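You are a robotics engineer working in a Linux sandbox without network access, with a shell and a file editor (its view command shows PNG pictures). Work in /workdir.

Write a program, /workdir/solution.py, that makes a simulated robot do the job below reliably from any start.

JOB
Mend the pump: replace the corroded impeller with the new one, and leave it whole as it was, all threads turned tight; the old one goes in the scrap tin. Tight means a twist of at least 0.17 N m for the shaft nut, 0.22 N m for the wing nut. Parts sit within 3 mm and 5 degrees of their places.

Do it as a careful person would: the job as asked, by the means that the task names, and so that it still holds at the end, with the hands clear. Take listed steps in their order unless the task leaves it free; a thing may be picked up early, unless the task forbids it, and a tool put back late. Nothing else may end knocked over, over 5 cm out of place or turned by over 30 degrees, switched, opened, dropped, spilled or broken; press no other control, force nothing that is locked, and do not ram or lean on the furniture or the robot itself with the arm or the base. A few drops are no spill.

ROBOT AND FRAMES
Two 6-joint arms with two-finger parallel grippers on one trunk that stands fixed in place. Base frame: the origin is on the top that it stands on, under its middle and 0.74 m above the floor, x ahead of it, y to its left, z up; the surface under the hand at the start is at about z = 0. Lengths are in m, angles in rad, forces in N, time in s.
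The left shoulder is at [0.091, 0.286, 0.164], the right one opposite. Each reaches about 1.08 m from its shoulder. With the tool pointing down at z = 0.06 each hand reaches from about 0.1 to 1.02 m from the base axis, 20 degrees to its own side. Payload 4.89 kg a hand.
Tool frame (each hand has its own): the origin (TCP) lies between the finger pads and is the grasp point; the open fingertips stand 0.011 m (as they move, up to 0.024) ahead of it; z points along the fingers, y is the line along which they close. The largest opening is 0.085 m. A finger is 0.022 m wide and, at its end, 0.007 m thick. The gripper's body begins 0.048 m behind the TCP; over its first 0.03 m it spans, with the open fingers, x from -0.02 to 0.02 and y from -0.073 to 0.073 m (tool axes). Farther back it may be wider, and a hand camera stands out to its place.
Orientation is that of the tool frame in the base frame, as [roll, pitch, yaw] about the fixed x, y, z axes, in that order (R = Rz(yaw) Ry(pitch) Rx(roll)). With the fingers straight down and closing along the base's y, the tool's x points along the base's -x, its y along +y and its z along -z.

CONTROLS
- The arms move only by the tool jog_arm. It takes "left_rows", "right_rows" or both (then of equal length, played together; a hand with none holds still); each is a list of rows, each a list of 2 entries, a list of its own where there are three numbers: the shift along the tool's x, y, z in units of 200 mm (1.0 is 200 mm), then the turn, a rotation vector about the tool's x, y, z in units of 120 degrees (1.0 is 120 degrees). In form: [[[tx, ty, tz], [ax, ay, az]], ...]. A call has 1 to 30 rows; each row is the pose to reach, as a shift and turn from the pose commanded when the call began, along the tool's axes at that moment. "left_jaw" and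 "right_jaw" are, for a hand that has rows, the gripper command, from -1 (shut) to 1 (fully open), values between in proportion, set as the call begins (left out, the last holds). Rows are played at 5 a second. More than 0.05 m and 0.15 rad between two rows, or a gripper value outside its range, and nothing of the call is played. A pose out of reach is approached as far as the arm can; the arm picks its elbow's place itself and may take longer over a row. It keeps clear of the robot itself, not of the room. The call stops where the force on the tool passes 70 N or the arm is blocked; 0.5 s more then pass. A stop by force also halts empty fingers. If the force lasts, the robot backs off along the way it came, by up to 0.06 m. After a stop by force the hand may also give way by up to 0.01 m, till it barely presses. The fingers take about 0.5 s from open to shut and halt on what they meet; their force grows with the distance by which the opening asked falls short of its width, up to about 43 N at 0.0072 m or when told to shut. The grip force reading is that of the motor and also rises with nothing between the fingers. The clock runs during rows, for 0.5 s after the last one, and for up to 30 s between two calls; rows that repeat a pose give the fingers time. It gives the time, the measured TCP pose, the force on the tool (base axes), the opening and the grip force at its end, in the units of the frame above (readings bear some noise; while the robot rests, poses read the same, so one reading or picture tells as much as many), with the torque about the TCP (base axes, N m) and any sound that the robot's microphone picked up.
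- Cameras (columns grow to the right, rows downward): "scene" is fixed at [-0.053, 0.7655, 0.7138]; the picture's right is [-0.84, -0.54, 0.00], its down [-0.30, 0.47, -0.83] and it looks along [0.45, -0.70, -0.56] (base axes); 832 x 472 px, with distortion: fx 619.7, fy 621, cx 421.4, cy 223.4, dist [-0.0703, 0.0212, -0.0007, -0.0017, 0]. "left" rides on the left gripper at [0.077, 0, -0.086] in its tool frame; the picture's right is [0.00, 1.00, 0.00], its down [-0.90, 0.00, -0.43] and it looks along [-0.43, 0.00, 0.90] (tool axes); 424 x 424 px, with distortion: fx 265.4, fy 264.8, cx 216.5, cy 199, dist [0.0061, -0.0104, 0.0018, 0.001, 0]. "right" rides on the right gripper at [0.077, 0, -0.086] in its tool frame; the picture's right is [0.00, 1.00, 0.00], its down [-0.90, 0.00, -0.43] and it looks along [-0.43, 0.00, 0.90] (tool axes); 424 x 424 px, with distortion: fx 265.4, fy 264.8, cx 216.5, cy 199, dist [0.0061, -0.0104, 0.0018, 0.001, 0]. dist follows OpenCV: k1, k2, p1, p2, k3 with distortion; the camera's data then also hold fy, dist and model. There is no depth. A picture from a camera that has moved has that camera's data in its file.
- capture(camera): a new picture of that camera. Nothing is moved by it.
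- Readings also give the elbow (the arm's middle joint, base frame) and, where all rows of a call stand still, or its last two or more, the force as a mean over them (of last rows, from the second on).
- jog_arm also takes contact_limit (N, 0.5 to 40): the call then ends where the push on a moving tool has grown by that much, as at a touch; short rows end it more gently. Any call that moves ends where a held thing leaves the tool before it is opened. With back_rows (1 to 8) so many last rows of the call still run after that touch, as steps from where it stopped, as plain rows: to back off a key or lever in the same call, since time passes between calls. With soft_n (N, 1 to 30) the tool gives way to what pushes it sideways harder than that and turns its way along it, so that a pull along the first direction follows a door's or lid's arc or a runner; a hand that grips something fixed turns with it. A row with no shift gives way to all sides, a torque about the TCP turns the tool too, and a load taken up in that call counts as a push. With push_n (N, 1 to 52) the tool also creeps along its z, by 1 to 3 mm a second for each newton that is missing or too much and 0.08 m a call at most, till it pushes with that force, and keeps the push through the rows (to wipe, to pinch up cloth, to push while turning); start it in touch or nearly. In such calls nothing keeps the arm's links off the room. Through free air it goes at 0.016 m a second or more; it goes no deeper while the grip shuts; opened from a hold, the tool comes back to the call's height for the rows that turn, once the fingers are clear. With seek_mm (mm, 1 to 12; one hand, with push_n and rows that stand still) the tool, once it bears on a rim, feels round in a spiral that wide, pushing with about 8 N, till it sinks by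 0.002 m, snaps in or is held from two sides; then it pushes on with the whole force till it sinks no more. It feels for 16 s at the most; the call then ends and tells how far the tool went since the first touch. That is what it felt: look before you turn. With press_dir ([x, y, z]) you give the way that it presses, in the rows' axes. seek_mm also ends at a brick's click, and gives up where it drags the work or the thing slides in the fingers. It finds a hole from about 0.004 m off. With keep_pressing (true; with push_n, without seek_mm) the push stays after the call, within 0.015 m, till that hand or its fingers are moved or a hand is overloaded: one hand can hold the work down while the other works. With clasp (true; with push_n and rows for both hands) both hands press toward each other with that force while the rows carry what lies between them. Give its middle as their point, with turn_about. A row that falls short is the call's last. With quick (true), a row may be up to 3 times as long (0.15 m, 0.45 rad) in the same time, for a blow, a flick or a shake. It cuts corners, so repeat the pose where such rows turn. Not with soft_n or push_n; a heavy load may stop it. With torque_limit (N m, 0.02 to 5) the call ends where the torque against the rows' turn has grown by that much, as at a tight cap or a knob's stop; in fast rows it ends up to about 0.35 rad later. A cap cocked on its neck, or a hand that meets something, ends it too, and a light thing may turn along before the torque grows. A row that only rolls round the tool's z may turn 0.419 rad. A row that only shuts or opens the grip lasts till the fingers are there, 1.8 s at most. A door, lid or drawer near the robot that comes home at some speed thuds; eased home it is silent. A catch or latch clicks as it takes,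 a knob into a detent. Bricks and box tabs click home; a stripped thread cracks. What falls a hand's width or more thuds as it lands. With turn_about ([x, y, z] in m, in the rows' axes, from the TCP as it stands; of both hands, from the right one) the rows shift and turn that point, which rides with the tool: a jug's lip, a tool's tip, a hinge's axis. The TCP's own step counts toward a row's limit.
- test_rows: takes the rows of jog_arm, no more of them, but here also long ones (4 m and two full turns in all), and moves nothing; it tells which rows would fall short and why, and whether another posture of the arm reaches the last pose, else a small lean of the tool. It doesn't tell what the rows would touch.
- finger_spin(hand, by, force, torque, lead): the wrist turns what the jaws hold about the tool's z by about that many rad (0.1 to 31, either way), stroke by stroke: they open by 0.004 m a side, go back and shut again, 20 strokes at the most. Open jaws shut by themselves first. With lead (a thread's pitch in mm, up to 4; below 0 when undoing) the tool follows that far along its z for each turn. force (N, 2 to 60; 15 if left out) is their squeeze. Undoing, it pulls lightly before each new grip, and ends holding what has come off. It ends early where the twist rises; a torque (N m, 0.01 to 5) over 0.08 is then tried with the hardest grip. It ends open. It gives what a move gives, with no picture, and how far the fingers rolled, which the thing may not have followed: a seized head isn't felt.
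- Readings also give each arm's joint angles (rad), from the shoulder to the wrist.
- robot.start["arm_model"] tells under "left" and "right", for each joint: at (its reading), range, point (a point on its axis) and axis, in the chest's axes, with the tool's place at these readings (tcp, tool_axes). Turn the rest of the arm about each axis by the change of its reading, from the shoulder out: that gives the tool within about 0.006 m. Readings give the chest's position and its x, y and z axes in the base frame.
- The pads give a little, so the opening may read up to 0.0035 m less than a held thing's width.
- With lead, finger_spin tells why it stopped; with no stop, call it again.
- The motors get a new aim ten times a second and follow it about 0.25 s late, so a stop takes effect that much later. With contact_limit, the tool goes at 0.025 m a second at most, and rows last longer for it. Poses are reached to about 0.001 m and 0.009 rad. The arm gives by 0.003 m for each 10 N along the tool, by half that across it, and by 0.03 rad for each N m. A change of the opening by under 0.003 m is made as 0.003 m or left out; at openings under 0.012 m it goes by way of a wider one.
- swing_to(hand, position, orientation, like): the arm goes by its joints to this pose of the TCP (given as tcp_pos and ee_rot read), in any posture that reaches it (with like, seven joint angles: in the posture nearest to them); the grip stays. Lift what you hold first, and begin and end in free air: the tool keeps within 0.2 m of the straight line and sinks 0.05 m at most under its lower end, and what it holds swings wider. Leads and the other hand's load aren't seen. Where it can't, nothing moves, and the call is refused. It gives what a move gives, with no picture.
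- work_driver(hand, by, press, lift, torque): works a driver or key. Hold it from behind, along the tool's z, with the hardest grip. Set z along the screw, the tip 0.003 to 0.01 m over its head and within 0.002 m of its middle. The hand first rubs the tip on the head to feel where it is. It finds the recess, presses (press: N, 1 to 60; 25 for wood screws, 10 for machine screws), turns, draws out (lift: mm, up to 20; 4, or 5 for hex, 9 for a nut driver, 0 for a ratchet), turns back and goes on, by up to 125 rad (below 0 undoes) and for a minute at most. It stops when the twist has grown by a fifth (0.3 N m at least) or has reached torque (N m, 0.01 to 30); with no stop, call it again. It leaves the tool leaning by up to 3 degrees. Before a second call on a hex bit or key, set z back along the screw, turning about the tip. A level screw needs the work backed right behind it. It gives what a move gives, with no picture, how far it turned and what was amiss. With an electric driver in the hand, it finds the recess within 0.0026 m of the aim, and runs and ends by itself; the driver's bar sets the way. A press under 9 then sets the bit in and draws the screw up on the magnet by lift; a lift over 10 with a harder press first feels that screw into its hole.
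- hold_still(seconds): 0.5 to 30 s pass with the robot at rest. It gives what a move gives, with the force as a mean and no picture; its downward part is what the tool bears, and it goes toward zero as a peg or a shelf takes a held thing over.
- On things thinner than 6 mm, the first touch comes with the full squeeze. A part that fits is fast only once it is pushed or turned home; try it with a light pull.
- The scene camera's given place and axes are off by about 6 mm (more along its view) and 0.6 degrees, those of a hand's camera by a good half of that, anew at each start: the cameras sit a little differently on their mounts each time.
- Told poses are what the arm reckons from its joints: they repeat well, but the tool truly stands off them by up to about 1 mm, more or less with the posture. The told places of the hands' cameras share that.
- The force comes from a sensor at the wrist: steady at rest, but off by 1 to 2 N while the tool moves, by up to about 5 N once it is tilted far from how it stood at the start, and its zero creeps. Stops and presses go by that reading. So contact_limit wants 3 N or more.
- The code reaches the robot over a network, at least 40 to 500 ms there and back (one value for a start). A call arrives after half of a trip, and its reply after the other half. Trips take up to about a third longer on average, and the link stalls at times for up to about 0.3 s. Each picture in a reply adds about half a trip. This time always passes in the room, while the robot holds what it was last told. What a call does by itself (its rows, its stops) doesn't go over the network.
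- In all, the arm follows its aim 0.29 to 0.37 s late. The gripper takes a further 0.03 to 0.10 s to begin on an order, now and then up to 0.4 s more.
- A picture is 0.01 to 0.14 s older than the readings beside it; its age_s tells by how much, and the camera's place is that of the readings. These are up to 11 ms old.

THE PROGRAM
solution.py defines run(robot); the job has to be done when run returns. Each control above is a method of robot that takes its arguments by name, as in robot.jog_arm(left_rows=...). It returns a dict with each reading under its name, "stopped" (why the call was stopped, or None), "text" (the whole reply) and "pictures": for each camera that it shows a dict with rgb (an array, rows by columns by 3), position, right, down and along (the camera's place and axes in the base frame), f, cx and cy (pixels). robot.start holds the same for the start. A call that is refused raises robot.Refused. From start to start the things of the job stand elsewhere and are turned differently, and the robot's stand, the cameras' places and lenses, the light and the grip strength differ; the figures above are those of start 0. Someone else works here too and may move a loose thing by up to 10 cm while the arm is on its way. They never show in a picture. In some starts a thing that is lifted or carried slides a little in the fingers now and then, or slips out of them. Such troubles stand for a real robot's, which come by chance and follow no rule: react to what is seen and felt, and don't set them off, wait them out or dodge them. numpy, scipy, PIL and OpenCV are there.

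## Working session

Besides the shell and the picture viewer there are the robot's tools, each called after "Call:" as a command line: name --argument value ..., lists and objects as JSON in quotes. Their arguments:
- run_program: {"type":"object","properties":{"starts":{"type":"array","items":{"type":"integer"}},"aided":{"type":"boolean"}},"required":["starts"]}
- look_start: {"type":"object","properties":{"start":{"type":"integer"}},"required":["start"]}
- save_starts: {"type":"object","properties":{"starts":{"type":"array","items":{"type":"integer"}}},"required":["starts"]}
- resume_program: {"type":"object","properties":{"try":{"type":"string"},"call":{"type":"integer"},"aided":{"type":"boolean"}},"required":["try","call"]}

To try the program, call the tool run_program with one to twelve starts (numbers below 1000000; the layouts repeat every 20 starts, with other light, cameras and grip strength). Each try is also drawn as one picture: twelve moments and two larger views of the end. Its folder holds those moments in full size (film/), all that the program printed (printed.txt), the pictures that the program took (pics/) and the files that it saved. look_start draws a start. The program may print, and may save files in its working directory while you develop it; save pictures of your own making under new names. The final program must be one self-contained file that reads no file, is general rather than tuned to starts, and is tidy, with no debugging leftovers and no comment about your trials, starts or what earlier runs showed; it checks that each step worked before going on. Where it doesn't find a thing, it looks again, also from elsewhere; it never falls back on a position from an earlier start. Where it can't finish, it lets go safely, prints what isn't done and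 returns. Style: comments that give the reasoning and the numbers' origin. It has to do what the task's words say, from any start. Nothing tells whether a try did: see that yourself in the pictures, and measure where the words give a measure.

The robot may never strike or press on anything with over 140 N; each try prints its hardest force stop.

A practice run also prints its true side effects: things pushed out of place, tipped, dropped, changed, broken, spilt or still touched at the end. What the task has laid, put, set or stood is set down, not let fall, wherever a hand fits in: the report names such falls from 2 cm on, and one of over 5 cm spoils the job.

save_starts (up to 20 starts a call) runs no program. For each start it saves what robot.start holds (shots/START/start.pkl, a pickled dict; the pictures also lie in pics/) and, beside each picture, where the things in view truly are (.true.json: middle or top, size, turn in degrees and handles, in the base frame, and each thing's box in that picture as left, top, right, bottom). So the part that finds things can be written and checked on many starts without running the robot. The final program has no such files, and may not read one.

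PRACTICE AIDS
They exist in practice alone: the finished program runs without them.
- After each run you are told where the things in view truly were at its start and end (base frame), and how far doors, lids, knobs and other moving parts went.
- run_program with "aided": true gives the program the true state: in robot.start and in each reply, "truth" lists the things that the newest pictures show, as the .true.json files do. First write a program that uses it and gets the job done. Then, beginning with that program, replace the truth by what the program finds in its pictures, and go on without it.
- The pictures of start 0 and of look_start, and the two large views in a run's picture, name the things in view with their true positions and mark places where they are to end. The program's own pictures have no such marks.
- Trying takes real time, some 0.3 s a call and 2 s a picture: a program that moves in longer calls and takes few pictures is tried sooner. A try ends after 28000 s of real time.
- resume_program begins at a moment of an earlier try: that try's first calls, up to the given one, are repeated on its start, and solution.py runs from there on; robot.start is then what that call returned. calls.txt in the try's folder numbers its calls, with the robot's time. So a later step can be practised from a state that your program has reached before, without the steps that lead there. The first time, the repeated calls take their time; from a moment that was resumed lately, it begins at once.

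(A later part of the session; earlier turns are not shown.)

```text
truly, at the start (base frame, m): new impeller middle [0.34, 0.016, 0.013], turned 142.0 degrees; diffuser plate middle [0.29, 0.15, 0.162], turned -90.0 degrees; pump cover middle [0.304, 0.15, 0.181], turned -90.0 degrees; shaft nut middle [0.29, 0.15, 0.165], turned -90.0 degrees; wing nut middle [0.364, 0.15, 0.174], turned -90.0 degrees; wing nut middle [0.253, 0.214, 0.174], turned -90.0 degrees; wing nut middle [0.253, 0.086, 0.174], turned -90.0 degrees; scrap tin top [0.225, -0.144, 0.004], turned -83.0 degrees; leaflet middle [0.545, -0.054, 0.133], turned -79.0 degrees
truly, at the end (base frame, m): new impeller middle [0.34, 0.016, 0.013], turned 142.0 degrees; diffuser plate middle [0.29, 0.15, 0.162], turned -90.0 degrees; pump cover middle [0.304, 0.15, 0.181], turned -90.0 degrees; shaft nut middle [0.29, 0.15, 0.165], turned -90.0 degrees; wing nut middle [0.364, 0.15, 0.174], turned -90.0 degrees; wing nut middle [0.253, 0.214, 0.174], turned -90.0 degrees; wing nut middle [0.253, 0.086, 0.174], turned -90.0 degrees; scrap tin top [0.225, -0.144, 0.004], turned -83.0 degrees; scrap tin middle [0.225, -0.144, 0.015], turned -83.0 degrees; leaflet middle [0.545, -0.054, 0.133], turned -79.0 degrees
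 0.393 -0.239  0.     2.002  1.763  1.573  1.958]
corr     [-0.2  0.1 -0.4] rot [ 2.  -0.6  2.8] cmd [ 0.2 -0.1  0. ] 5.2 [ 0.393 -0.239  0.     2.002  1.763  1.573  1.967]
corr     [-0.2  0.1 -0.4] rot [ 2.  -0.6  2.8] cmd [ 0.4 -0.2  0. ] 2.4 [ 0.393 -0.239  0.     2.002  1.763  1.573  1.967]
corr     [ 0.8  0.  -0.4] rot [ 2.  -0.6  2.8] cmd [ 0.6 -0.3  0. ] -0.4 [ 0.391 -0.237  0.     2.     1.763  1.573  1.965]
corr     [-0.4  0.  -0.4] rot [ 2.   0.6 -5.2] cmd [-0.2 -0.3  0. ] -3.2 [ 0.393 -0.239  0.     2.002  1.763  1.573  1.958]
down     [ 0.2 -0.2 -6.7] rot [ 2.   0.6 -5.2] cmd [-0.2 -0.3 -6. ] -3.2 [ 0.393 -0.234  0.     2.016  1.78   1.573  1.958]
updown   [-0.4 -0.3 -0.4] rot [3.  1.6 2.8] cmd [-0.4 -0.1  0. ] 2.0 [ 0.393 -0.239  0.     2.002  1.761  1.573  1.967]
updown   [ 0.4 -0.3 -0.5] rot [3.  1.6 2.8] cmd [-0.   0.2  0. ] -0.8 [ 0.391 -0.237  0.     2.002  1.763  1.573  1.967]
updown   [-0.6  0.8 -0.1] rot [ 3.   1.6 -5.2] cmd [-0.4  0.5  0. ] -3.6 [ 0.391 -0.241  0.     2.004  1.761  1.573  1.957]
down     [-0.3  0.7 -6.6] rot [ 2.   0.4 -5.2] cmd [-0.4  0.5 -6. ] -3.6 [ 0.391 -0.237  0.     2.018  1.778  1.573  1.957]
arrive   [ 0.4  0.5 -0.5] rot [ 1.7 -4.4  0.4] cmd [0. 0. 0.] 0.0 [ 0.693 -0.297  0.     2.046  1.751  1.574  0.194]
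hold     [ 0.4  0.6 -0.5] rot [ 1.7 -4.4  0.4] cmd [0. 0. 0.] 0.0 [ 0.693 -0.298  0.     2.046  1.751  1.574  0.194]
corr     [-0.9 -0.5 -0.5] rot [ 1.7 -4.4 -0.6] cmd [-0.4 -0.6  0. ] -0.4 [ 0.696 -0.297  0.     2.046  1.751  1.574  0.197]
corr     [ 0.2 -0.3 -0.6] rot [ 1.7 -4.4  0.4] cmd [ 0.5 -0.1  0. ] 0.2 [ 0.695 -0.295  0.     2.044  1.751  1.574  0.195]
corr     [ 0.3  0.3 -0.6] rot [ 1.7 -4.4  0.4] cmd [0.3 0.2 0. ] -0.3 [ 0.693 -0.298  0.     2.046  1.751  1.574  0.194]
corr     [ 0.3  0.3 -0.6] rot [ 1.7 -4.4  0.4] cmd [ 0.  -0.1  0. ] -0.7 [ 0.693 -0.298  0.     2.046  1.751  1.574  0.194]
down     [ 0.   0.3 -6.1] rot [ 1.7 -4.4  0.4] cmd [ 0.  -0.1 -6. ] -0.7 [ 0.693 -0.295  0.     2.058  1.765  1.574  0.194]
updown   [-0.1 -0.7  0. ] rot [ 1.7 -4.4  0.4] cmd [ 0.  -0.4  0. ] -1.1 [ 0.696 -0.297  0.     2.042  1.749  1.574  0.195]
updown   [-0.3  0.6 -0.2] rot [ 1.7 -4.4 -0.6] cmd [0.1 0.3 0. ] -1.5 [ 0.693 -0.298  0.     2.046  1.749  1.574  0.194]
updown   [ 0.5 -0.5 -0.2] rot [ 1.7 -4.4  0.4] cmd [ 0.4 -0.3  0. ] -0.9 [ 0.695 -0.295  0.     2.044  1.751  1.574  0.194]
down     [ 0.5 -0.2 -6.9] rot [ 1.7 -4.4  0.4] cmd [ 0.4 -0.3 -6. ] -0.9 [ 0.695 -0.293  0.     2.058  1.768  1.574  0.194]

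start 29: the program ran to its end; ended at 112 s after 63 calls; force stops 0; side effects: none; picture: runs/012_start29/film.png
truly, at the start (base frame, m): new impeller middle [0.498, 0.146, 0.013], turned -88.0 degrees; diffuser plate middle [0.34, 0.15, 0.162], turned -90.0 degrees; pump cover middle [0.354, 0.15, 0.181], turned -90.0 degrees; shaft nut middle [0.34, 0.15, 0.165], turned -90.0 degrees; wing nut middle [0.414, 0.15, 0.174], turned -90.0 degrees; wing nut middle [0.303, 0.214, 0.174], turned -90.0 degrees; wing nut middle [0.303, 0.086, 0.174], turned -90.0 degrees; scrap tin top [0.33, -0.195, 0.004], turned -90.0 degrees; leaflet middle [0.573, -0.195, 0.133], turned -101.0 degrees
truly, at the end (base frame, m): new impeller middle [0.498, 0.146, 0.013], turned -88.0 degrees; diffuser plate middle [0.34, 0.15, 0.162], turned -90.0 degrees; pump cover middle [0.354, 0.15, 0.181], turned -90.0 degrees; shaft nut middle [0.34, 0.15, 0.165], turned -90.0 degrees; wing nut middle [0.414, 0.15, 0.174], turned -90.0 degrees; wing nut middle [0.303, 0.214, 0.174], turned -90.0 degrees; wing nut middle [0.303, 0.086, 0.174], turned -90.0 degrees; scrap tin top [0.33, -0.195, 0.004], turned -90.0 degrees; scrap tin middle [0.33, -0.195, 0.015], turned -90.0 degrees; leaflet middle [0.573, -0.195, 0.133], turned -101.0 degrees
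cmd [0. 0. 0.] -0.0 [ 0.346 -0.138  0.     1.922  1.784  1.569  1.915]
corr     [0.3 0.  0.2] rot [-2.   0.4 -2.2] cmd [-0.3  0.   0. ] 2.2 [ 0.346 -0.138  0.     1.922  1.784  1.569  1.915]
corr     [-0.8 -0.3  0.2] rot [-2.   0.6  6.8] cmd [-0.6  0.   0. ] 4.4 [ 0.347 -0.14   0.     1.923  1.784  1.569  1.925]
corr     [0.4 0.1 0. ] rot [-2.  -0.4 -2.2] cmd [0.2 0.3 0. ] -2.4 [ 0.346 -0.138  0.     1.922  1.784  1.569  1.915]
corr     [0.3 0.1 0.1] rot [-2.  -0.4 -2.2] cmd [-0.2  0.2  0. ] -0.2 [ 0.346 -0.138  0.     1.922  1.784  1.569  1.915]
down     [ 0.1 -0.1 -5.7] rot [-2.  -0.4 -2.2] cmd [-0.2  0.2 -6. ] -0.2 [ 0.346 -0.134  0.     1.934  1.799  1.569  1.915]
updown   [0.  0.  0.2] rot [-2.  -0.4 -2.2] cmd [-0.3  0.3  0. ] 2.0 [ 0.346 -0.138  0.     1.922  1.784  1.569  1.915]
updown   [-0.2  0.1  0.6] rot [-2.  -0.4  6.8] cmd [-0.3  0.3  0. ] 4.2 [ 0.346 -0.14   0.     1.922  1.784  1.569  1.923]
updown   [-0.3  0.1  0.2] rot [-2.   0.6 -2.2] cmd [-0.1  0.2  0. ] -2.6 [ 0.346 -0.14   0.     1.923  1.784  1.569  1.915]
down     [-0.5  0.1 -5.8] rot [-2.   0.6 -2.2] cmd [-0.1  0.2 -6. ] -2.6 [ 0.346 -0.136  0.     1.936  1.799  1.569  1.915]
arrive   [ 0.6 -0.1  0.5] rot [-2.2  3.5  2.4] cmd [0. 0. 0.] -0.0 [ 0.607 -0.222  0.     1.988  1.763  1.566  0.11 ]
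hold     [0.5 0.  0.5] rot [-4.   4.4  2.4] cmd [0. 0. 0.] -0.0 [ 0.607 -0.222  0.     1.988  1.765  1.566  0.11 ]
corr     [0.5 0.  0.5] rot [-4.   4.4  2.4] cmd [-0.5  0.   0. ] -2.4 [ 0.607 -0.222  0.     1.988  1.765  1.566  0.11 ]
corr     [-0.8 -0.4  0.5] rot [-4.   4.4  2.4] cmd [-1.  0.  0.] -4.8 [ 0.611 -0.223  0.     1.988  1.765  1.566  0.112]
corr     [0.3 0.  0.4] rot [-3.9  4.4 -6.6] cmd [-0.2  0.4  0. ] -7.3 [ 0.607 -0.222  0.     1.988  1.765  1.566  0.101]
corr     [0.2 0.  0.4] rot [-4.   4.4  2.4] cmd [-0.5  0.4  0. ] -0.7 [ 0.607 -0.222  0.     1.988  1.765  1.566  0.11 ]
down     [ 0.1  0.5 -6.1] rot [-4.   4.4  2.4] cmd [-0.5  0.4 -6. ] -0.7 [ 0.607 -0.22   0.     2.004  1.782  1.566  0.11 ]
updown   [-0.6 -0.1 -0.2] rot [-4.   4.4  2.4] cmd [-0.6 -0.1  0. ] -3.1 [ 0.611 -0.222  0.     1.99   1.766  1.566  0.112]
updown   [ 0.2 -0.1  0.5] rot [-3.1  4.  -6.6] cmd [-0. -0.  0.] -5.5 [ 0.609 -0.222  0.     1.988  1.765  1.566  0.101]
updown   [ 0.1 -0.1  0.5] rot [-4.   4.4  2.4] cmd [-0.2  0.1  0. ] 1.1 [ 0.609 -0.222  0.     1.988  1.765  1.566  0.11 ]
down     [ 0.  -0.1 -6. ] rot [-4.   4.4  2.4] cmd [-0.2  0.1 -6. ] 1.1 [ 0.609 -0.218  0.     2.002  1.782  1.566  0.11 ]

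start 30: the program ran to its end; ended at 100 s after 63 calls; force stops 0; side effects: none; picture: runs/012_start30/film.png
truly, at the start (base frame, m): new impeller middle [0.358, 0.048, 0.013], turned 129.0 degrees; pump cover middle [0.254, 0.15, 0.181], turned -90.0 degrees; wing nut middle [0.314, 0.15, 0.174], turned -90.0 degrees; wing nut middle [0.203, 0.214, 0.174], turned -90.0 degrees; wing nut middle [0.203, 0.086, 0.174], turned -90.0 degrees; scrap tin top [0.212, -0.011, 0.004], turned -14.0 degrees; leaflet middle [0.542, -0.071, 0.133], turned -85.0 degrees
truly, at the end (base frame, m): new impeller middle [0.358, 0.048, 0.013], turned 129.0 degrees; diffuser plate middle [0.24, 0.15, 0.162], turned -90.0 degrees; pump cover middle [0.254, 0.15, 0.181], turned -90.0 degrees; shaft nut middle [0.24, 0.15, 0.165], turned -90.0 degrees; wing nut middle [0.314, 0.15, 0.174], turned -90.0 degrees; wing nut middle [0.203, 0.214, 0.174], turned -90.0 degrees; wing nut middle [0.203, 0.086, 0.174], turned -90.0 degrees; scrap tin top [0.212, -0.011, 0.004], turned -14.0 degrees; scrap tin middle [0.212, -0.011, 0.015], turned -14.0 degrees; leaflet middle [0.542, -0.071, 0.133], turned -85.0 degrees
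0.1] rot [-4.   3.6 -5.2] cmd [0. 0. 0.] -0.0 [ 0.445 -0.34   0.     2.07   1.728  1.567  2.011]
corr     [0.2 0.2 0.2] rot [5.  1.6 2.8] cmd [0.9 0.3 0. ] 5.2 [ 0.449 -0.335  0.     2.068  1.728  1.576  2.023]
corr     [0.2 0.2 0.2] rot [5.  1.6 2.8] cmd [0.7 0.1 0. ] 2.4 [ 0.449 -0.335  0.     2.068  1.728  1.574  2.023]
corr     [0.2 0.2 0.2] rot [5.  1.6 2.8] cmd [ 0.5 -0.1  0. ] -0.4 [ 0.449 -0.335  0.     2.068  1.728  1.574  2.023]
corr     [ 0.2 -0.8  0.2] rot [ 5.   1.6 -5.2] cmd [ 0.3 -0.3  0. ] -3.2 [ 0.45  -0.333  0.     2.066  1.728  1.574  2.016]
down     [ 0.4 -0.9 -5.7] rot [ 5.   1.6 -5.2] cmd [ 0.3 -0.3 -6. ] -3.2 [ 0.45  -0.332  0.     2.08   1.745  1.574  2.016]
updown   [-0.5  0.5  0.3] rot [5.  1.6 3.8] cmd [-0.1  0.6  0. ] 2.0 [ 0.449 -0.339  0.     2.068  1.726  1.574  2.023]
updown   [ 0.2  0.3 -0.1] rot [ 5.   0.4 -5.2] cmd [0.4 0.1 0. ] -1.8 [ 0.449 -0.337  0.     2.07   1.73   1.574  2.014]
updown   [ 0.1 -0.5  0. ] rot [ 5.  -0.4  3.8] cmd [ 0.2 -0.2  0. ] 3.4 [ 0.45  -0.335  0.     2.068  1.73   1.574  2.025]
down     [ 0.2 -0.7 -6.2] rot [ 5.  -0.4  3.8] cmd [ 0.2 -0.2 -6. ] 3.4 [ 0.45  -0.332  0.     2.082  1.749  1.574  2.025]
arrive   [-0.5  0.  -0.2] rot [-0.  -3.4 -0.6] cmd [0. 0. 0.] -0.0 [ 0.791 -0.361  0.     2.086  1.726  1.574  0.29 ]
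hold     [-0.5  0.  -0.2] rot [-0.  -3.4 -0.6] cmd [0. 0. 0.] -0.0 [ 0.791 -0.361  0.     2.086  1.726  1.574  0.29 ]
corr     [-0.5  0.  -0.2] rot [-0.  -3.4 -0.6] cmd [0.5 0.  0. ] 0.6 [ 0.791 -0.361  0.     2.086  1.726  1.574  0.29 ]
corr     [ 0.5 -0.1 -0.1] rot [-0.  -3.4 -0.6] cmd [1. 0. 0.] 1.2 [ 0.791 -0.36   0.     2.084  1.728  1.574  0.288]
corr     [-0.2  0.  -0.1] rot [-0.  -3.4 -0.6] cmd [0.5 0.1 0. ] 1.8 [ 0.791 -0.361  0.     2.086  1.728  1.574  0.29 ]
corr     [-0.2  0.  -0.2] rot [-0.  -3.4 -0.6] cmd [0.7 0.1 0. ] 2.4 [ 0.791 -0.361  0.     2.086  1.728  1.574  0.29 ]
down     [-0.2  0.1 -6.1] rot [-0.  -3.4 -0.6] cmd [ 0.7  0.1 -6. ] 2.4 [ 0.791 -0.358  0.     2.1    1.744  1.574  0.29 ]
updown   [ 0.2 -0.4 -0.5] rot [-0.  -3.4 -0.6] cmd [ 0.9 -0.   0. ] 2.9 [ 0.791 -0.36   0.     2.086  1.728  1.574  0.29 ]
updown   [0.2 0.6 0.1] rot [-0.  -3.4 -0.6] cmd [0.7 0.4 0. ] 3.5 [ 0.789 -0.363  0.     2.086  1.726  1.574  0.288]
updown   [ 0.1 -0.2  0.1] rot [-0.  -3.4 -0.6] cmd [ 0.5 -0.2  0. ] 4.1 [ 0.791 -0.361  0.     2.084  1.726  1.574  0.29 ]
down     [-0.1 -0.2 -6.2] rot [-0.  -3.4 -0.6] cmd [ 0.5 -0.2 -6. ] 4.1 [ 0.791 -0.358  0.     2.1    1.744  1.574  0.29 ]

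start 31: the program ran to its end; ended at 104 s after 63 calls; force stops 0; side effects: none; picture: runs/012_start31/film.png
truly, at the start (base frame, m): new impeller middle [0.019, 0.112, 0.013], turned -23.0 degrees; diffuser plate middle [0.24, 0.2, 0.162], turned -90.0 degrees; pump cover middle [0.254, 0.2, 0.181], turned -90.0 degrees; shaft nut middle [0.24, 0.2, 0.165], turned -90.0 degrees; wing nut middle [0.314, 0.2, 0.174], turned -90.0 degrees; wing nut middle [0.203, 0.264, 0.174], turned -90.0 degrees; wing nut middle [0.203, 0.136, 0.174], turned -90.0 degrees; scrap tin top [0.226, -0.023, 0.004], turned 179.0 degrees; leaflet middle [0.475, 0.076, 0.133], turned -93.0 degrees; scrap tin middle [0.226, -0.023, 0.015], turned 179.0 degrees
truly, at the end (base frame, m): new impeller middle [0.019, 0.112, 0.013], turned -23.0 degrees; diffuser plate middle [0.24, 0.2, 0.162], turned -90.0 degrees; pump cover middle [0.254, 0.2, 0.181], turned -90.0 degrees; shaft nut middle [0.24, 0.2, 0.165], turned -90.0 degrees; wing nut middle [0.314, 0.2, 0.174], turned -90.0 degrees; wing nut middle [0.203, 0.264, 0.174], turned -90.0 degrees; wing nut middle [0.203, 0.136, 0.174], turned -90.0 degrees; scrap tin top [0.226, -0.023, 0.004], turned 179.0 degrees; scrap tin middle [0.226, -0.023, 0.015], turned 179.0 degrees; leaflet middle [0.475, 0.076, 0.133], turned -93.0 degrees
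. 0. 0.] -0.0 [ 0.302 -0.44   0.     2.129  1.691  1.569  1.873]
corr     [ 0.4 -0.3  0.4] rot [-3.  -0.4 -0.2] cmd [-0.4  0.3  0. ] 0.2 [ 0.302 -0.44   0.     2.129  1.691  1.569  1.873]
corr     [-0.9  0.6  0.2] rot [-3.  -1.6 -0.2] cmd [-0.8  0.6  0. ] 0.4 [ 0.3   -0.445  0.     2.133  1.689  1.569  1.873]
corr     [ 0.5 -0.2  0.1] rot [-3.  -0.4 -0.2] cmd [0.1 0.  0. ] 0.6 [ 0.302 -0.44   0.     2.129  1.691  1.569  1.873]
corr     [ 0.5 -0.2  0.1] rot [-3.  -0.4 -0.2] cmd [-0.4  0.2  0. ] 0.8 [ 0.302 -0.44   0.     2.129  1.691  1.569  1.873]
down     [-0.2  0.6 -5.8] rot [-3.  -1.6 -0.2] cmd [-0.4  0.2 -6. ] 0.8 [ 0.3   -0.442  0.     2.147  1.707  1.567  1.871]
updown   [ 0.  -0.2  0.3] rot [-3.  -0.4 -0.2] cmd [-0.2 -0.4  0. ] 1.0 [ 0.302 -0.442  0.     2.129  1.689  1.569  1.874]
updown   [ 0.1 -0.2  0. ] rot [-3.  -0.4 -0.2] cmd [-0.2 -0.2  0. ] 1.2 [ 0.302 -0.442  0.     2.131  1.691  1.569  1.874]
updown   [ 0.1 -0.2  0.2] rot [-3.  -0.4 -0.2] cmd [-0.3  0.   0. ] 1.4 [ 0.302 -0.442  0.     2.131  1.691  1.569  1.874]
down     [ 0.  -0.4 -5.6] rot [-3.  -0.4 -0.2] cmd [-0.3  0.  -6. ] 1.4 [ 0.302 -0.44   0.     2.145  1.707  1.569  1.874]
arrive   [ 0.2  0.5 -0.1] rot [ 2.2 -3.5  1.4] cmd [0. 0. 0.] 0.0 [ 0.67  -0.496  0.     2.159  1.663  1.574  0.171]
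hold     [0.2 0.4 0.1] rot [ 2.2 -3.5  1.4] cmd [0. 0. 0.] 0.0 [ 0.67  -0.496  0.     2.159  1.665  1.574  0.171]
corr     [0.2 0.4 0. ] rot [ 2.2 -3.5  1.4] cmd [-0.2 -0.4  0. ] -1.4 [ 0.67  -0.496  0.     2.159  1.665  1.574  0.171]
corr     [-0.5 -0.9 -0.1] rot [ 2.2 -3.5  1.4] cmd [-0.4 -0.8  0. ] -2.8 [ 0.675 -0.494  0.     2.157  1.665  1.574  0.176]
corr     [ 0.1  0.3 -0.3] rot [ 2.2 -3.5  1.4] cmd [0.1 0.1 0. ] -4.2 [ 0.67  -0.496  0.     2.159  1.665  1.574  0.171]
corr     [ 0.1  0.2 -0.4] rot [ 2.7 -2.6 -7.6] cmd [-0.  -0.2  0. ] -5.7 [ 0.67  -0.496  0.     2.159  1.665  1.574  0.162]
down     [ 0.4  0.1 -5.9] rot [ 2.7 -2.6 -7.6] cmd [-0.  -0.2 -6. ] -5.7 [ 0.67  -0.494  0.     2.173  1.681  1.574  0.162]
updown   [-0.5 -0.3  0.3] rot [ 2.2 -3.5  0.4] cmd [-0.4 -0.3  0. ] 1.9 [ 0.674 -0.496  0.     2.157  1.663  1.574  0.173]
updown   [0.5 0.3 0.3] rot [ 2.2 -3.5  0.4] cmd [0.1 0.  0. ] 1.5 [ 0.67  -0.494  0.     2.157  1.663  1.574  0.171]
updown   [-0.4 -0.1  0.2] rot [ 2.2 -3.5  0.4] cmd [-0.4 -0.3  0. ] 1.1 [ 0.674 -0.496  0.     2.157  1.663  1.574  0.173]
down     [-0.3 -0.4 -6. ] rot [ 2.2 -3.5  0.4] cmd [-0.4 -0.3 -6. ] 1.1 [ 0.674 -0.494  0.     2.173  1.681  1.574  0.175]

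start 32: the program ran to its end; ended at 113 s after 63 calls; force stops 0; side effects: none; picture: runs/012_start32/film.png
truly, at the start (base frame, m): new impeller middle [0.146, -0.009, 0.013], turned 173.0 degrees; pump cover middle [0.204, 0.15, 0.181], turned -90.0 degrees; wing nut middle [0.264, 0.15, 0.174], turned -90.0 degrees; wing nut middle [0.153, 0.214, 0.174], turned -90.0 degrees; wing nut middle [0.153, 0.086, 0.174], turned -90.0 degrees; scrap tin top [0.18, -0.195, 0.004], turned -90.0 degrees; leaflet middle [0.447, -0.17, 0.133], turned -79.0 degrees
truly, at the end (base frame, m): new impeller middle [0.146, -0.009, 0.013], turned 173.0 degrees; diffuser plate middle [0.19, 0.15, 0.162], turned -90.0 degrees; pump cover middle [0.204, 0.15, 0.181], turned -90.0 degrees; shaft nut middle [0.19, 0.15, 0.165], turned -90.0 degrees; wing nut middle [0.264, 0.15, 0.174], turned -90.0 degrees; wing nut middle [0.153, 0.214, 0.174], turned -90.0 degrees; wing nut middle [0.153, 0.086, 0.174], turned -90.0 degrees; scrap tin middle [0.18, -0.195, 0.015], turned -90.0 degrees; leaflet middle [0.447, -0.17, 0.133], turned -79.0 degrees
] -0.0 [ 0.513 -0.435  0.     2.126  1.691  1.567  2.087]
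corr     [0.2 0.  0.4] rot [-3.   1.6 -7.2] cmd [-0.2  0.   0. ] -3.8 [ 0.513 -0.435  0.     2.126  1.691  1.567  2.079]
corr     [0.1 0.  0.4] rot [-3.   1.6  3.8] cmd [-0.4  0.   0. ] 3.4 [ 0.513 -0.435  0.     2.126  1.691  1.567  2.087]
corr     [0.1 0.  0.4] rot [-3.   1.6  3.8] cmd [-0.5  0.   0. ] -0.4 [ 0.513 -0.435  0.     2.126  1.691  1.567  2.087]
corr     [-1.   0.4  0.2] rot [-4.   1.6 -7.2] cmd [-0.6  0.   0. ] -4.2 [ 0.515 -0.438  0.     2.128  1.691  1.567  2.079]
down     [-0.4  0.2 -5.7] rot [-4.   1.6 -5.2] cmd [-0.6  0.  -6. ] -4.2 [ 0.515 -0.435  0.     2.142  1.709  1.567  2.079]
updown   [-0.5  0.3  0.3] rot [-3.   1.6  3.8] cmd [-0.2 -0.2  0. ] 1.0 [ 0.515 -0.435  0.     2.126  1.691  1.567  2.087]
updown   [ 0.4 -0.2  0.5] rot [-3.   1.6 -5.2] cmd [ 0.3 -0.5  0. ] -2.7 [ 0.513 -0.433  0.     2.124  1.691  1.567  2.079]
updown   [-0.3  0.1  0.2] rot [-4.   1.6  2.8] cmd [-0.1 -0.3  0. ] 2.5 [ 0.515 -0.435  0.     2.126  1.691  1.567  2.087]
down     [-0.3  0.  -5.7] rot [-4.   1.6  2.8] cmd [-0.1 -0.3 -6. ] 2.5 [ 0.515 -0.433  0.     2.14   1.707  1.567  2.087]
arrive   [-0.1  0.4  0.4] rot [-1.5 -1.5 -2.6] cmd [0. 0. 0.] -0.0 [ 0.902 -0.41   0.     2.112  1.703  1.571  0.4  ]
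hold     [-0.1  0.5  0.4] rot [-1.5 -1.5 -2.6] cmd [0. 0. 0.] -0.0 [ 0.902 -0.41   0.     2.114  1.703  1.571  0.4  ]
corr     [-0.1  0.5  0.4] rot [-1.5 -1.5 -2.6] cmd [ 0.1 -0.5  0. ] 2.6 [ 0.902 -0.41   0.     2.114  1.703  1.571  0.4  ]
corr     [-0.3 -0.6  0.4] rot [-0.6 -2.   6.4] cmd [ 0.2 -1.   0. ] 5.2 [ 0.904 -0.408  0.     2.112  1.705  1.571  0.412]
corr     [0.5 0.  0.2] rot [-1.3 -1.6 -2.6] cmd [ 0.5 -0.4  0. ] -1.2 [ 0.901 -0.408  0.     2.112  1.705  1.571  0.398]
corr     [-0.3  0.1  0.2] rot [-1.3 -1.6 -2.6] cmd [-0.  -0.4  0. ] 1.4 [ 0.902 -0.41   0.     2.114  1.705  1.571  0.4  ]
down     [-0.2 -0.1 -6.1] rot [-1.3 -1.6 -2.6] cmd [-0.  -0.4 -6. ] 1.4 [ 0.902 -0.407  0.     2.128  1.721  1.571  0.4  ]
updown   [-0.2  0.   0.6] rot [-0.8 -0.7  6.4] cmd [ 0.2 -0.3  0. ] 4.0 [ 0.902 -0.41   0.     2.112  1.703  1.571  0.408]
updown   [0.4 0.  0.1] rot [-0.4 -2.  -2.6] cmd [ 0.4 -0.3  0. ] -2.4 [ 0.901 -0.408  0.     2.112  1.705  1.571  0.4  ]
updown   [-0.3  0.2  0.6] rot [-0.4 -2.  -2.6] cmd [-0.  -0.3  0. ] 0.2 [ 0.902 -0.41   0.     2.112  1.703  1.571  0.4  ]
down     [-0.4  0.2 -5.9] rot [-0.4 -2.  -2.6] cmd [-0.  -0.3 -6. ] 0.2 [ 0.902 -0.407  0.     2.128  1.721  1.571  0.4  ]

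start 34: the program ran to its end; ended at 101 s after 63 calls; force stops 0; side effects: none; picture: runs/012_start34/film.png
truly, at the start (base frame, m): new impeller middle [0.395, 0.25, 0.013], turned -32.0 degrees; diffuser plate middle [0.34, 0.1, 0.162], turned -90.0 degrees; pump cover middle [0.354, 0.1, 0.181], turned -90.0 degrees; shaft nut middle [0.34, 0.1, 0.165], turned -90.0 degrees; wing nut middle [0.414, 0.1, 0.174], turned -90.0 degrees; wing nut middle [0.303, 0.164, 0.174], turned -90.0 degrees; wing nut middle [0.303, 0.036, 0.174], turned -90.0 degrees; scrap tin top [0.291, -0.165, 0.004], turned -9.0 degrees; leaflet middle [0.511, -0.245, 0.133], turned -83.0 degrees
truly, at the end (base frame, m): new impeller middle [0.395, 0.25, 0.013], turned -32.0 degrees; diffuser plate middle [0.34, 0.1, 0.162], turned -90.0 degrees; pump cover middle [0.354, 0.1, 0.181], turned -90.0 degrees; shaft nut middle [0.34, 0.1, 0.165], turned -90.0 degrees; wing nut middle [0.414, 0.1, 0.174], turned -90.0 degrees; wing nut middle [0.303, 0.164, 0.174], turned -90.0 degrees; wing nut middle [0.303, 0.036, 0.174], turned -90.0 degrees; scrap tin top [0.291, -0.165, 0.004], turned -9.0 degrees; scrap tin middle [0.291, -0.165, 0.015], turned -9.0 degrees; leaflet middle [0.511, -0.245, 0.133], turned -83.0 degrees
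2.8] cmd [0. 0. 0.] -0.0 [ 0.45  -0.056  0.     1.848  1.789  1.571  2.026]
corr     [-0.2 -0.1 -0.1] rot [ 2.   3.6 -5.2] cmd [0.1 0.  0. ] -2.8 [ 0.45  -0.056  0.     1.848  1.789  1.571  2.016]
corr     [-0.2 -0.1 -0.2] rot [1.  3.6 3.8] cmd [0.3 0.1 0. ] 2.4 [ 0.45  -0.056  0.     1.848  1.789  1.571  2.026]
corr     [-0.2 -0.1 -0.1] rot [1.  3.6 3.8] cmd [0.5 0.2 0. ] -1.4 [ 0.45  -0.056  0.     1.848  1.789  1.571  2.026]
corr     [ 0.3  0.9 -0.5] rot [ 2.   3.6 -5.2] cmd [0.7 0.3 0. ] -5.2 [ 0.449 -0.056  0.     1.848  1.789  1.571  2.014]
down     [ 0.8  0.6 -6.4] rot [ 2.   3.6 -5.2] cmd [ 0.7  0.3 -6. ] -5.2 [ 0.449 -0.051  0.     1.861  1.805  1.571  2.014]
updown   [-0.1 -0.2 -0.1] rot [ 2.   3.6 -5.2] cmd [-0.1 -0.3  0. ] -0.0 [ 0.452 -0.054  0.     1.847  1.789  1.571  2.018]
updown   [ 0.  -0.3  0.1] rot [2.  3.6 3.8] cmd [-0.  -0.1  0. ] 5.2 [ 0.452 -0.054  0.     1.847  1.787  1.571  2.026]
updown   [-0.2  0.2  0.1] rot [2.  3.6 3.8] cmd [-0.   0.2  0. ] 1.4 [ 0.45  -0.056  0.     1.848  1.787  1.571  2.025]
down     [ 0.2  0.2 -6.1] rot [2.  3.6 3.8] cmd [-0.   0.2 -6. ] 1.4 [ 0.45  -0.052  0.     1.861  1.805  1.571  2.025]
arrive   [-0.5  0.3 -0.1] rot [ 0.4 -0.2  2.4] cmd [0. 0. 0.] -0.0 [ 0.709 -0.115  0.     1.902  1.787  1.573  0.211]
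hold     [-0.5  0.3  0. ] rot [ 0.4 -0.2  2.4] cmd [0. 0. 0.] -0.0 [ 0.709 -0.115  0.     1.902  1.789  1.573  0.211]
corr     [ 0.6 -0.3 -0.4] rot [ 0.4 -0.2  2.4] cmd [ 0.5 -0.3  0. ] -2.4 [ 0.707 -0.113  0.     1.901  1.789  1.573  0.211]
corr     [-0.4  0.1 -0.3] rot [-0.4  0.2 -5.6] cmd [-0.1  0.   0. ] -4.8 [ 0.709 -0.115  0.     1.904  1.789  1.573  0.202]
corr     [ 0.5 -0.3 -0.3] rot [ 0.5 -0.3  2.4] cmd [ 0.3 -0.1  0. ] 0.8 [ 0.707 -0.113  0.     1.901  1.789  1.571  0.211]
corr     [-0.6 -0.  -0.3] rot [ 0.5 -0.3  2.4] cmd [-0.2  0.2  0. ] -1.6 [ 0.709 -0.115  0.     1.904  1.789  1.571  0.211]
down     [-0.4  0.1 -5.6] rot [-0.4 -2.   2.4] cmd [-0.2  0.2 -6. ] -1.6 [ 0.709 -0.113  0.     1.915  1.803  1.571  0.211]
updown   [-0.1  0.1 -0.5] rot [-0.5  0.3 -6.6] cmd [0.2 0.1 0. ] -4.0 [ 0.709 -0.115  0.     1.902  1.789  1.571  0.202]
updown   [ 0.  -0.  -0.4] rot [-0.4  0.2  2.4] cmd [0.3 0.  0. ] 2.6 [ 0.709 -0.113  0.     1.902  1.789  1.571  0.211]
updown   [ 0.  -0.4  0. ] rot [-0.4  0.2  2.4] cmd [0.3 0.  0. ] 0.1 [ 0.709 -0.113  0.     1.901  1.787  1.571  0.211]
down     [ 0.1 -0.3 -6.2] rot [-1.3 -1.6  2.4] cmd [ 0.3  0.  -6. ] 0.1 [ 0.709 -0.112  0.     1.915  1.805  1.571  0.211]

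start 36: the program ran to its end; ended at 115 s after 63 calls; force stops 0; side effects: none; picture: runs/012_start36/film.png
truly, at the start (base frame, m): new impeller middle [0.308, -0.056, 0.013], turned -118.0 degrees; diffuser plate middle [0.29, 0.15, 0.162], turned -90.0 degrees; pump cover middle [0.304, 0.15, 0.181], turned -90.0 degrees; shaft nut middle [0.29, 0.15, 0.165], turned -90.0 degrees; wing nut middle [0.364, 0.15, 0.174], turned -90.0 degrees; wing nut middle [0.253, 0.214, 0.174], turned -90.0 degrees; wing nut middle [0.253, 0.086, 0.174], turned -90.0 degrees; scrap tin top [0.28, -0.195, 0.004], turned -90.0 degrees; leaflet middle [0.501, 0.023, 0.133], turned -90.0 degrees
truly, at the end (base frame, m): new impeller middle [0.308, -0.056, 0.013], turned -118.0 degrees; diffuser plate middle [0.29, 0.15, 0.162], turned -90.0 degrees; pump cover middle [0.304, 0.15, 0.181], turned -90.0 degrees; shaft nut middle [0.29, 0.15, 0.165], turned -90.0 degrees; wing nut middle [0.364, 0.15, 0.174], turned -90.0 degrees; wing nut middle [0.253, 0.214, 0.174], turned -90.0 degrees; wing nut middle [0.253, 0.086, 0.174], turned -90.0 degrees; scrap tin top [0.28, -0.195, 0.004], turned -90.0 degrees; leaflet middle [0.501, 0.023, 0.133], turned -90.0 degrees; scrap tin middle [0.28, -0.195, 0.015], turned -90.0 degrees
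 2.   1.6 -3.2] cmd [0. 0. 0.] -0.0 [ 0.391 -0.237  0.     2.     1.759  1.571  1.958]
corr     [0.4 0.7 0.2] rot [2.  1.6 5.8] cmd [-0.1  0.4  0. ] 3.2 [ 0.389 -0.239  0.     2.     1.759  1.571  1.965]
corr     [ 0.3 -0.3  0.3] rot [ 2.   1.6 -3.2] cmd [-0.5 -0.3  0. ] -2.6 [ 0.391 -0.237  0.     2.     1.759  1.571  1.958]
corr     [-0.9  0.   0.2] rot [ 2.   1.6 -3.2] cmd [-0.8 -0.   0. ] 0.6 [ 0.393 -0.239  0.     2.002  1.759  1.571  1.958]
corr     [ 0.4 -0.4  0.1] rot [2.  1.6 4.8] cmd [ 0.1 -0.   0. ] 3.8 [ 0.391 -0.237  0.     2.     1.759  1.571  1.967]
down     [ 0.3 -0.4 -5.8] rot [2.  1.6 4.8] cmd [ 0.1 -0.  -6. ] 3.8 [ 0.391 -0.234  0.     2.012  1.777  1.571  1.967]
updown   [-0.1  0.6  0.4] rot [-0.  -0.4 -0.2] cmd [-0.2  0.4  0. ] -1.0 [ 0.389 -0.241  0.     2.002  1.761  1.571  1.96 ]
updown   [ 0.  -0.4  0.1] rot [-0.  -0.4 -0.2] cmd [-0.1 -0.2  0. ] -0.8 [ 0.391 -0.239  0.     2.002  1.763  1.571  1.962]
updown   [ 0.3  0.5 -0.4] rot [-0.  -0.4 -0.2] cmd [-0.1  0.2  0. ] -0.6 [ 0.389 -0.239  0.     2.004  1.763  1.571  1.96 ]
down     [ 0.5  0.1 -5.7] rot [-0.  -0.4 -0.2] cmd [-0.1  0.2 -6. ] -0.6 [ 0.389 -0.236  0.     2.014  1.778  1.571  1.96 ]
arrive   [-0.1  0.3 -0.1] rot [0.6 2.  1.4] cmd [0. 0. 0.] 0.0 [ 0.691 -0.295  0.     2.042  1.744  1.571  0.194]
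hold     [-0.1  0.3 -0.1] rot [0.6 2.  1.4] cmd [0. 0. 0.] 0.0 [ 0.691 -0.295  0.     2.042  1.744  1.571  0.194]
corr     [-0.1  0.3 -0.1] rot [0.6 2.  1.4] cmd [ 0.1 -0.3  0. ] -1.4 [ 0.691 -0.295  0.     2.042  1.744  1.571  0.194]
corr     [ 0.4 -0.7 -0.3] rot [0.6 2.  1.4] cmd [ 0.2 -0.6  0. ] -2.8 [ 0.693 -0.293  0.     2.04   1.745  1.571  0.194]
corr     [-0.3  0.4  0.1] rot [0.6 2.  1.4] cmd [-0.2  0.1  0. ] -4.2 [ 0.691 -0.295  0.     2.042  1.744  1.571  0.194]
corr     [-0.3  0.3  0.1] rot [ 1.5  1.5 -8.6] cmd [ 0.1 -0.3  0. ] -5.6 [ 0.693 -0.295  0.     2.042  1.744  1.571  0.185]
down     [ 0.4  0.1 -6.4] rot [ 2.   2.3 -8.6] cmd [ 0.1 -0.3 -6. ] -5.6 [ 0.691 -0.291  0.     2.054  1.761  1.571  0.183]
updown   [-0.2 -0.3 -0.5] rot [1.3 1.6 0.4] cmd [-0.3 -0.4  0. ] 3.0 [ 0.693 -0.295  0.     2.042  1.745  1.571  0.194]
updown   [-0.3 -0.3 -0.3] rot [1.3 1.6 0.4] cmd [-0.1 -0.1  0. ] 2.6 [ 0.693 -0.295  0.     2.042  1.744  1.571  0.195]
updown   [0.6 0.5 0.1] rot [1.3 1.6 0.4] cmd [0.2 0.2 0. ] 2.1 [ 0.689 -0.297  0.     2.04   1.744  1.571  0.19 ]
down     [ 0.7  0.5 -6. ] rot [2.3 3.3 0.4] cmd [ 0.2  0.2 -6. ] 2.1 [ 0.689 -0.293  0.     2.054  1.759  1.571  0.19 ]

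start 38: the program ran to its end; ended at 101 s after 63 calls; force stops 0; side effects: none; picture: runs/012_start38/film.png
truly, at the start (base frame, m): new impeller middle [0.112, 0.091, 0.013], turned 161.0 degrees; pump cover middle [0.304, 0.15, 0.181], turned -90.0 degrees; wing nut middle [0.364, 0.15, 0.174], turned -90.0 degrees; wing nut middle [0.253, 0.214, 0.174], turned -90.0 degrees; wing nut middle [0.253, 0.086, 0.174], turned -90.0 degrees; scrap tin top [0.28, -0.195, 0.004], turned -90.0 degrees; leaflet middle [0.533, 0.03, 0.133], turned -92.0 degrees
truly, at the end (base frame, m): new impeller middle [0.112, 0.091, 0.013], turned 161.0 degrees; diffuser plate middle [0.29, 0.15, 0.162], turned -90.0 degrees; pump cover middle [0.304, 0.15, 0.181], turned -90.0 degrees; shaft nut middle [0.29, 0.15, 0.165], turned -90.0 degrees; wing nut middle [0.364, 0.15, 0.174], turned -90.0 degrees; wing nut middle [0.253, 0.214, 0.174], turned -90.0 degrees; wing nut middle [0.253, 0.086, 0.174], turned -90.0 degrees; scrap tin top [0.28, -0.195, 0.004], turned -90.0 degrees; leaflet middle [0.533, 0.03, 0.133], turned -92.0 degrees; scrap tin middle [0.28, -0.195, 0.015], turned -90.0 degrees
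 [0. 0. 0.] 0.0 [ 0.389 -0.239  0.     2.002  1.761  1.569  1.958]
corr     [-0.1 -0.1  0.4] rot [-2.   1.6 -3.2] cmd [0.1 0.1 0. ] 3.2 [ 0.389 -0.239  0.     2.002  1.761  1.569  1.958]
corr     [-0.2 -0.1  0.3] rot [-2.   1.6  5.8] cmd [0.2 0.2 0. ] 6.4 [ 0.389 -0.239  0.     2.002  1.761  1.569  1.967]
corr     [0.3 0.4 0.3] rot [-2.   1.6 -2.2] cmd [0.4 0.3 0. ] 0.6 [ 0.387 -0.239  0.     2.002  1.761  1.569  1.957]
corr     [-0.2 -0.2  0.2] rot [-2.   1.6 -3.2] cmd [ 0.1 -0.1  0. ] 2.8 [ 0.389 -0.239  0.     2.002  1.761  1.569  1.958]
down     [ 0.1 -0.2 -5.8] rot [-2.   1.6 -3.2] cmd [ 0.1 -0.1 -6. ] 2.8 [ 0.389 -0.236  0.     2.016  1.778  1.569  1.958]
updown   [-0.6  0.3  0. ] rot [-2.   1.6  5.8] cmd [-0.   0.1  0. ] 6.0 [ 0.389 -0.241  0.     2.004  1.761  1.569  1.965]
updown   [ 0.6 -0.4  0.2] rot [-2.   1.6 -2.2] cmd [ 0.6 -0.2  0. ] 0.2 [ 0.389 -0.237  0.     2.     1.761  1.569  1.958]
updown   [-0.3  0.3  0.1] rot [-2.   1.6 -2.2] cmd [-0.   0.2  0. ] 2.4 [ 0.389 -0.241  0.     2.002  1.761  1.569  1.957]
down     [-0.1  0.2 -5.6] rot [-1.   1.6 -3.2] cmd [-0.   0.2 -6. ] 2.4 [ 0.389 -0.237  0.     2.014  1.777  1.569  1.957]
arrive   [-0.5  0.8  0.6] rot [ 0.5 -0.3 -0.6] cmd [0. 0. 0.] 0.0 [ 0.691 -0.3    0.     2.044  1.744  1.571  0.19 ]
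hold     [-0.5  0.8  0.6] rot [ 0.5 -0.3 -0.6] cmd [0. 0. 0.] 0.0 [ 0.691 -0.3    0.     2.044  1.744  1.571  0.19 ]
corr     [ 0.  -0.1  0.3] rot [ 0.5 -0.3 -0.6] cmd [ 0.5 -0.8  0. ] 0.6 [ 0.691 -0.297  0.     2.042  1.745  1.571  0.192]
corr     [ 0.  -0.1  0.3] rot [ 0.5 -0.3 -0.6] cmd [ 0.5 -0.7  0. ] 1.2 [ 0.691 -0.297  0.     2.042  1.745  1.571  0.192]
corr     [ 0.  -0.1  0.3] rot [ 0.5 -0.3 -0.6] cmd [ 0.5 -0.6  0. ] 1.8 [ 0.691 -0.297  0.     2.042  1.745  1.571  0.192]
corr     [ 0.  -0.1  0.3] rot [ 0.5 -0.3 -0.6] cmd [ 0.5 -0.5  0. ] 2.4 [ 0.691 -0.297  0.     2.042  1.745  1.571  0.192]
down     [ 0.  -0.1 -5.7] rot [ 0.5 -0.3 -0.6] cmd [ 0.5 -0.5 -6. ] 2.4 [ 0.691 -0.293  0.     2.056  1.761  1.571  0.192]
updown   [0.  0.  0.3] rot [ 0.5 -0.3 -0.6] cmd [ 0.5 -0.4  0. ] 3.0 [ 0.691 -0.297  0.     2.042  1.745  1.571  0.192]
updown   [-0.1  0.1  0.4] rot [ 0.5 -0.3 -0.6] cmd [ 0.5 -0.4  0. ] 3.6 [ 0.691 -0.297  0.     2.042  1.745  1.571  0.192]
updown   [ 0.5 -0.5  0.2] rot [ 0.5 -0.3 -0.6] cmd [ 0.6 -0.5  0. ] 4.1 [ 0.691 -0.295  0.     2.04   1.747  1.571  0.192]
down     [ 0.6 -0.6 -5.7] rot [ 0.5 -0.3 -0.6] cmd [ 0.6 -0.5 -6. ] 4.1 [ 0.693 -0.291  0.     2.054  1.763  1.571  0.192]

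start 39: the program ran to its end; ended at 104 s after 63 calls; force stops 0; side effects: none; picture: runs/012_start39/film.png
truly, at the start (base frame, m): new impeller middle [0.126, -0.012, 0.013], turned 150.0 degrees; pump cover middle [0.204, 0.15, 0.181], turned -90.0 degrees; shaft nut middle [0.19, 0.15, 0.165], turned -90.0 degrees; wing nut middle [0.264, 0.15, 0.174], turned -90.0 degrees; wing nut middle [0.153, 0.214, 0.174], turned -90.0 degrees; wing nut middle [0.153, 0.086, 0.174], turned -90.0 degrees; scrap tin top [0.18, -0.195, 0.004], turned -90.0 degrees; leaflet middle [0.463, -0.124, 0.133], turned -82.0 degrees
truly, at the end (base frame, m): new impeller middle [0.126, -0.012, 0.013], turned 150.0 degrees; diffuser plate middle [0.19, 0.15, 0.162], turned -90.0 degrees; pump cover middle [0.204, 0.15, 0.181], turned -90.0 degrees; shaft nut middle [0.19, 0.15, 0.165], turned -90.0 degrees; wing nut middle [0.264, 0.15, 0.174], turned -90.0 degrees; wing nut middle [0.153, 0.214, 0.174], turned -90.0 degrees; wing nut middle [0.153, 0.086, 0.174], turned -90.0 degrees; scrap tin top [0.18, -0.195, 0.004], turned -90.0 degrees; scrap tin middle [0.18, -0.195, 0.015], turned -90.0 degrees; leaflet middle [0.463, -0.124, 0.133], turned -82.0 degrees
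.0 [ 0.517 -0.431  0.     2.124  1.689  1.569  2.082]
corr     [-0.2  0.2  0.1] rot [-0.   3.6  3.8] cmd [ 0.2 -0.2  0. ] 5.2 [ 0.517 -0.431  0.     2.124  1.689  1.569  2.091]
corr     [0.8 0.2 0.3] rot [-0.   3.6  3.8] cmd [ 0.4 -0.4  0. ] 1.4 [ 0.513 -0.431  0.     2.124  1.689  1.569  2.089]
corr     [-0.1 -0.7 -0.1] rot [ 0.   3.6 -5.2] cmd [-0.4 -0.6  0. ] -2.4 [ 0.518 -0.429  0.     2.124  1.691  1.569  2.084]
corr     [-0.1  0.1 -0.3] rot [-0.   3.6  2.8] cmd [-0.3  0.1  0. ] 2.8 [ 0.515 -0.433  0.     2.126  1.689  1.569  2.089]
down     [-0.2  0.2 -6.1] rot [-0.   3.6  2.8] cmd [-0.3  0.1 -6. ] 2.8 [ 0.515 -0.431  0.     2.14   1.707  1.569  2.089]
updown   [-0.3  0.3  0.4] rot [-0.   3.6  2.8] cmd [-0.1 -0.1  0. ] 0.0 [ 0.515 -0.433  0.     2.124  1.688  1.569  2.091]
updown   [ 0.4 -0.5 -0.2] rot [ 0.   3.6 -5.2] cmd [ 0.2 -0.4  0. ] -2.8 [ 0.517 -0.429  0.     2.124  1.691  1.569  2.082]
updown   [0.3 0.3 0.2] rot [-0.   3.6  3.8] cmd [-0.2  0.1  0. ] 2.4 [ 0.515 -0.431  0.     2.124  1.689  1.569  2.089]
down     [ 0.2  0.3 -5.7] rot [-0.   3.6  3.8] cmd [-0.2  0.1 -6. ] 2.4 [ 0.515 -0.429  0.     2.138  1.705  1.569  2.089]
arrive   [-0.1  0.   0. ] rot [-0.  -3.4  4.4] cmd [0. 0. 0.] 0.0 [ 0.904 -0.41   0.     2.114  1.707  1.573  0.408]
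hold     [-0.1  0.1  0. ] rot [-0.  -3.4  4.4] cmd [0. 0. 0.] 0.0 [ 0.904 -0.41   0.     2.114  1.707  1.573  0.408]
corr     [-0.1  0.1  0. ] rot [-0.  -3.4 -4.6] cmd [ 0.1 -0.1  0. ] -4.4 [ 0.904 -0.41   0.     2.114  1.707  1.573  0.4  ]
corr     [-0.1  0.1  0. ] rot [-0.  -3.4 -4.6] cmd [ 0.2 -0.2  0. ] 0.2 [ 0.904 -0.41   0.     2.114  1.707  1.573  0.4  ]
corr     [-0.1  0.1  0. ] rot [-0.5 -4.3  4.4] cmd [ 0.3 -0.3  0. ] 4.8 [ 0.904 -0.41   0.     2.114  1.707  1.573  0.408]
corr     [-0.1  0.1  0. ] rot [-0.5 -4.3  4.4] cmd [ 0.4 -0.4  0. ] 0.3 [ 0.904 -0.41   0.     2.114  1.707  1.573  0.408]
down     [ 0.6  0.1 -6.2] rot [-0.5 -4.3  4.4] cmd [ 0.4 -0.4 -6. ] 0.3 [ 0.902 -0.407  0.     2.128  1.723  1.573  0.407]
updown   [-0.4  0.  -0.1] rot [-0.  -3.4 -4.6] cmd [-0.2 -0.5  0. ] -4.1 [ 0.906 -0.41   0.     2.114  1.707  1.573  0.4  ]
updown   [ 0.4  0.2 -0.3] rot [-0.  -3.4 -4.6] cmd [ 0.2 -0.5  0. ] 0.5 [ 0.902 -0.408  0.     2.115  1.707  1.573  0.398]
updown   [-0.4 -0.7  0. ] rot [-0.5 -4.3  4.4] cmd [-0.2 -0.7  0. ] 5.1 [ 0.906 -0.408  0.     2.114  1.707  1.573  0.41 ]
down     [-0.6 -0.5 -6.3] rot [-0.5 -4.3  4.4] cmd [-0.2 -0.7 -6. ] 5.1 [ 0.906 -0.405  0.     2.128  1.724  1.573  0.41 ]
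```

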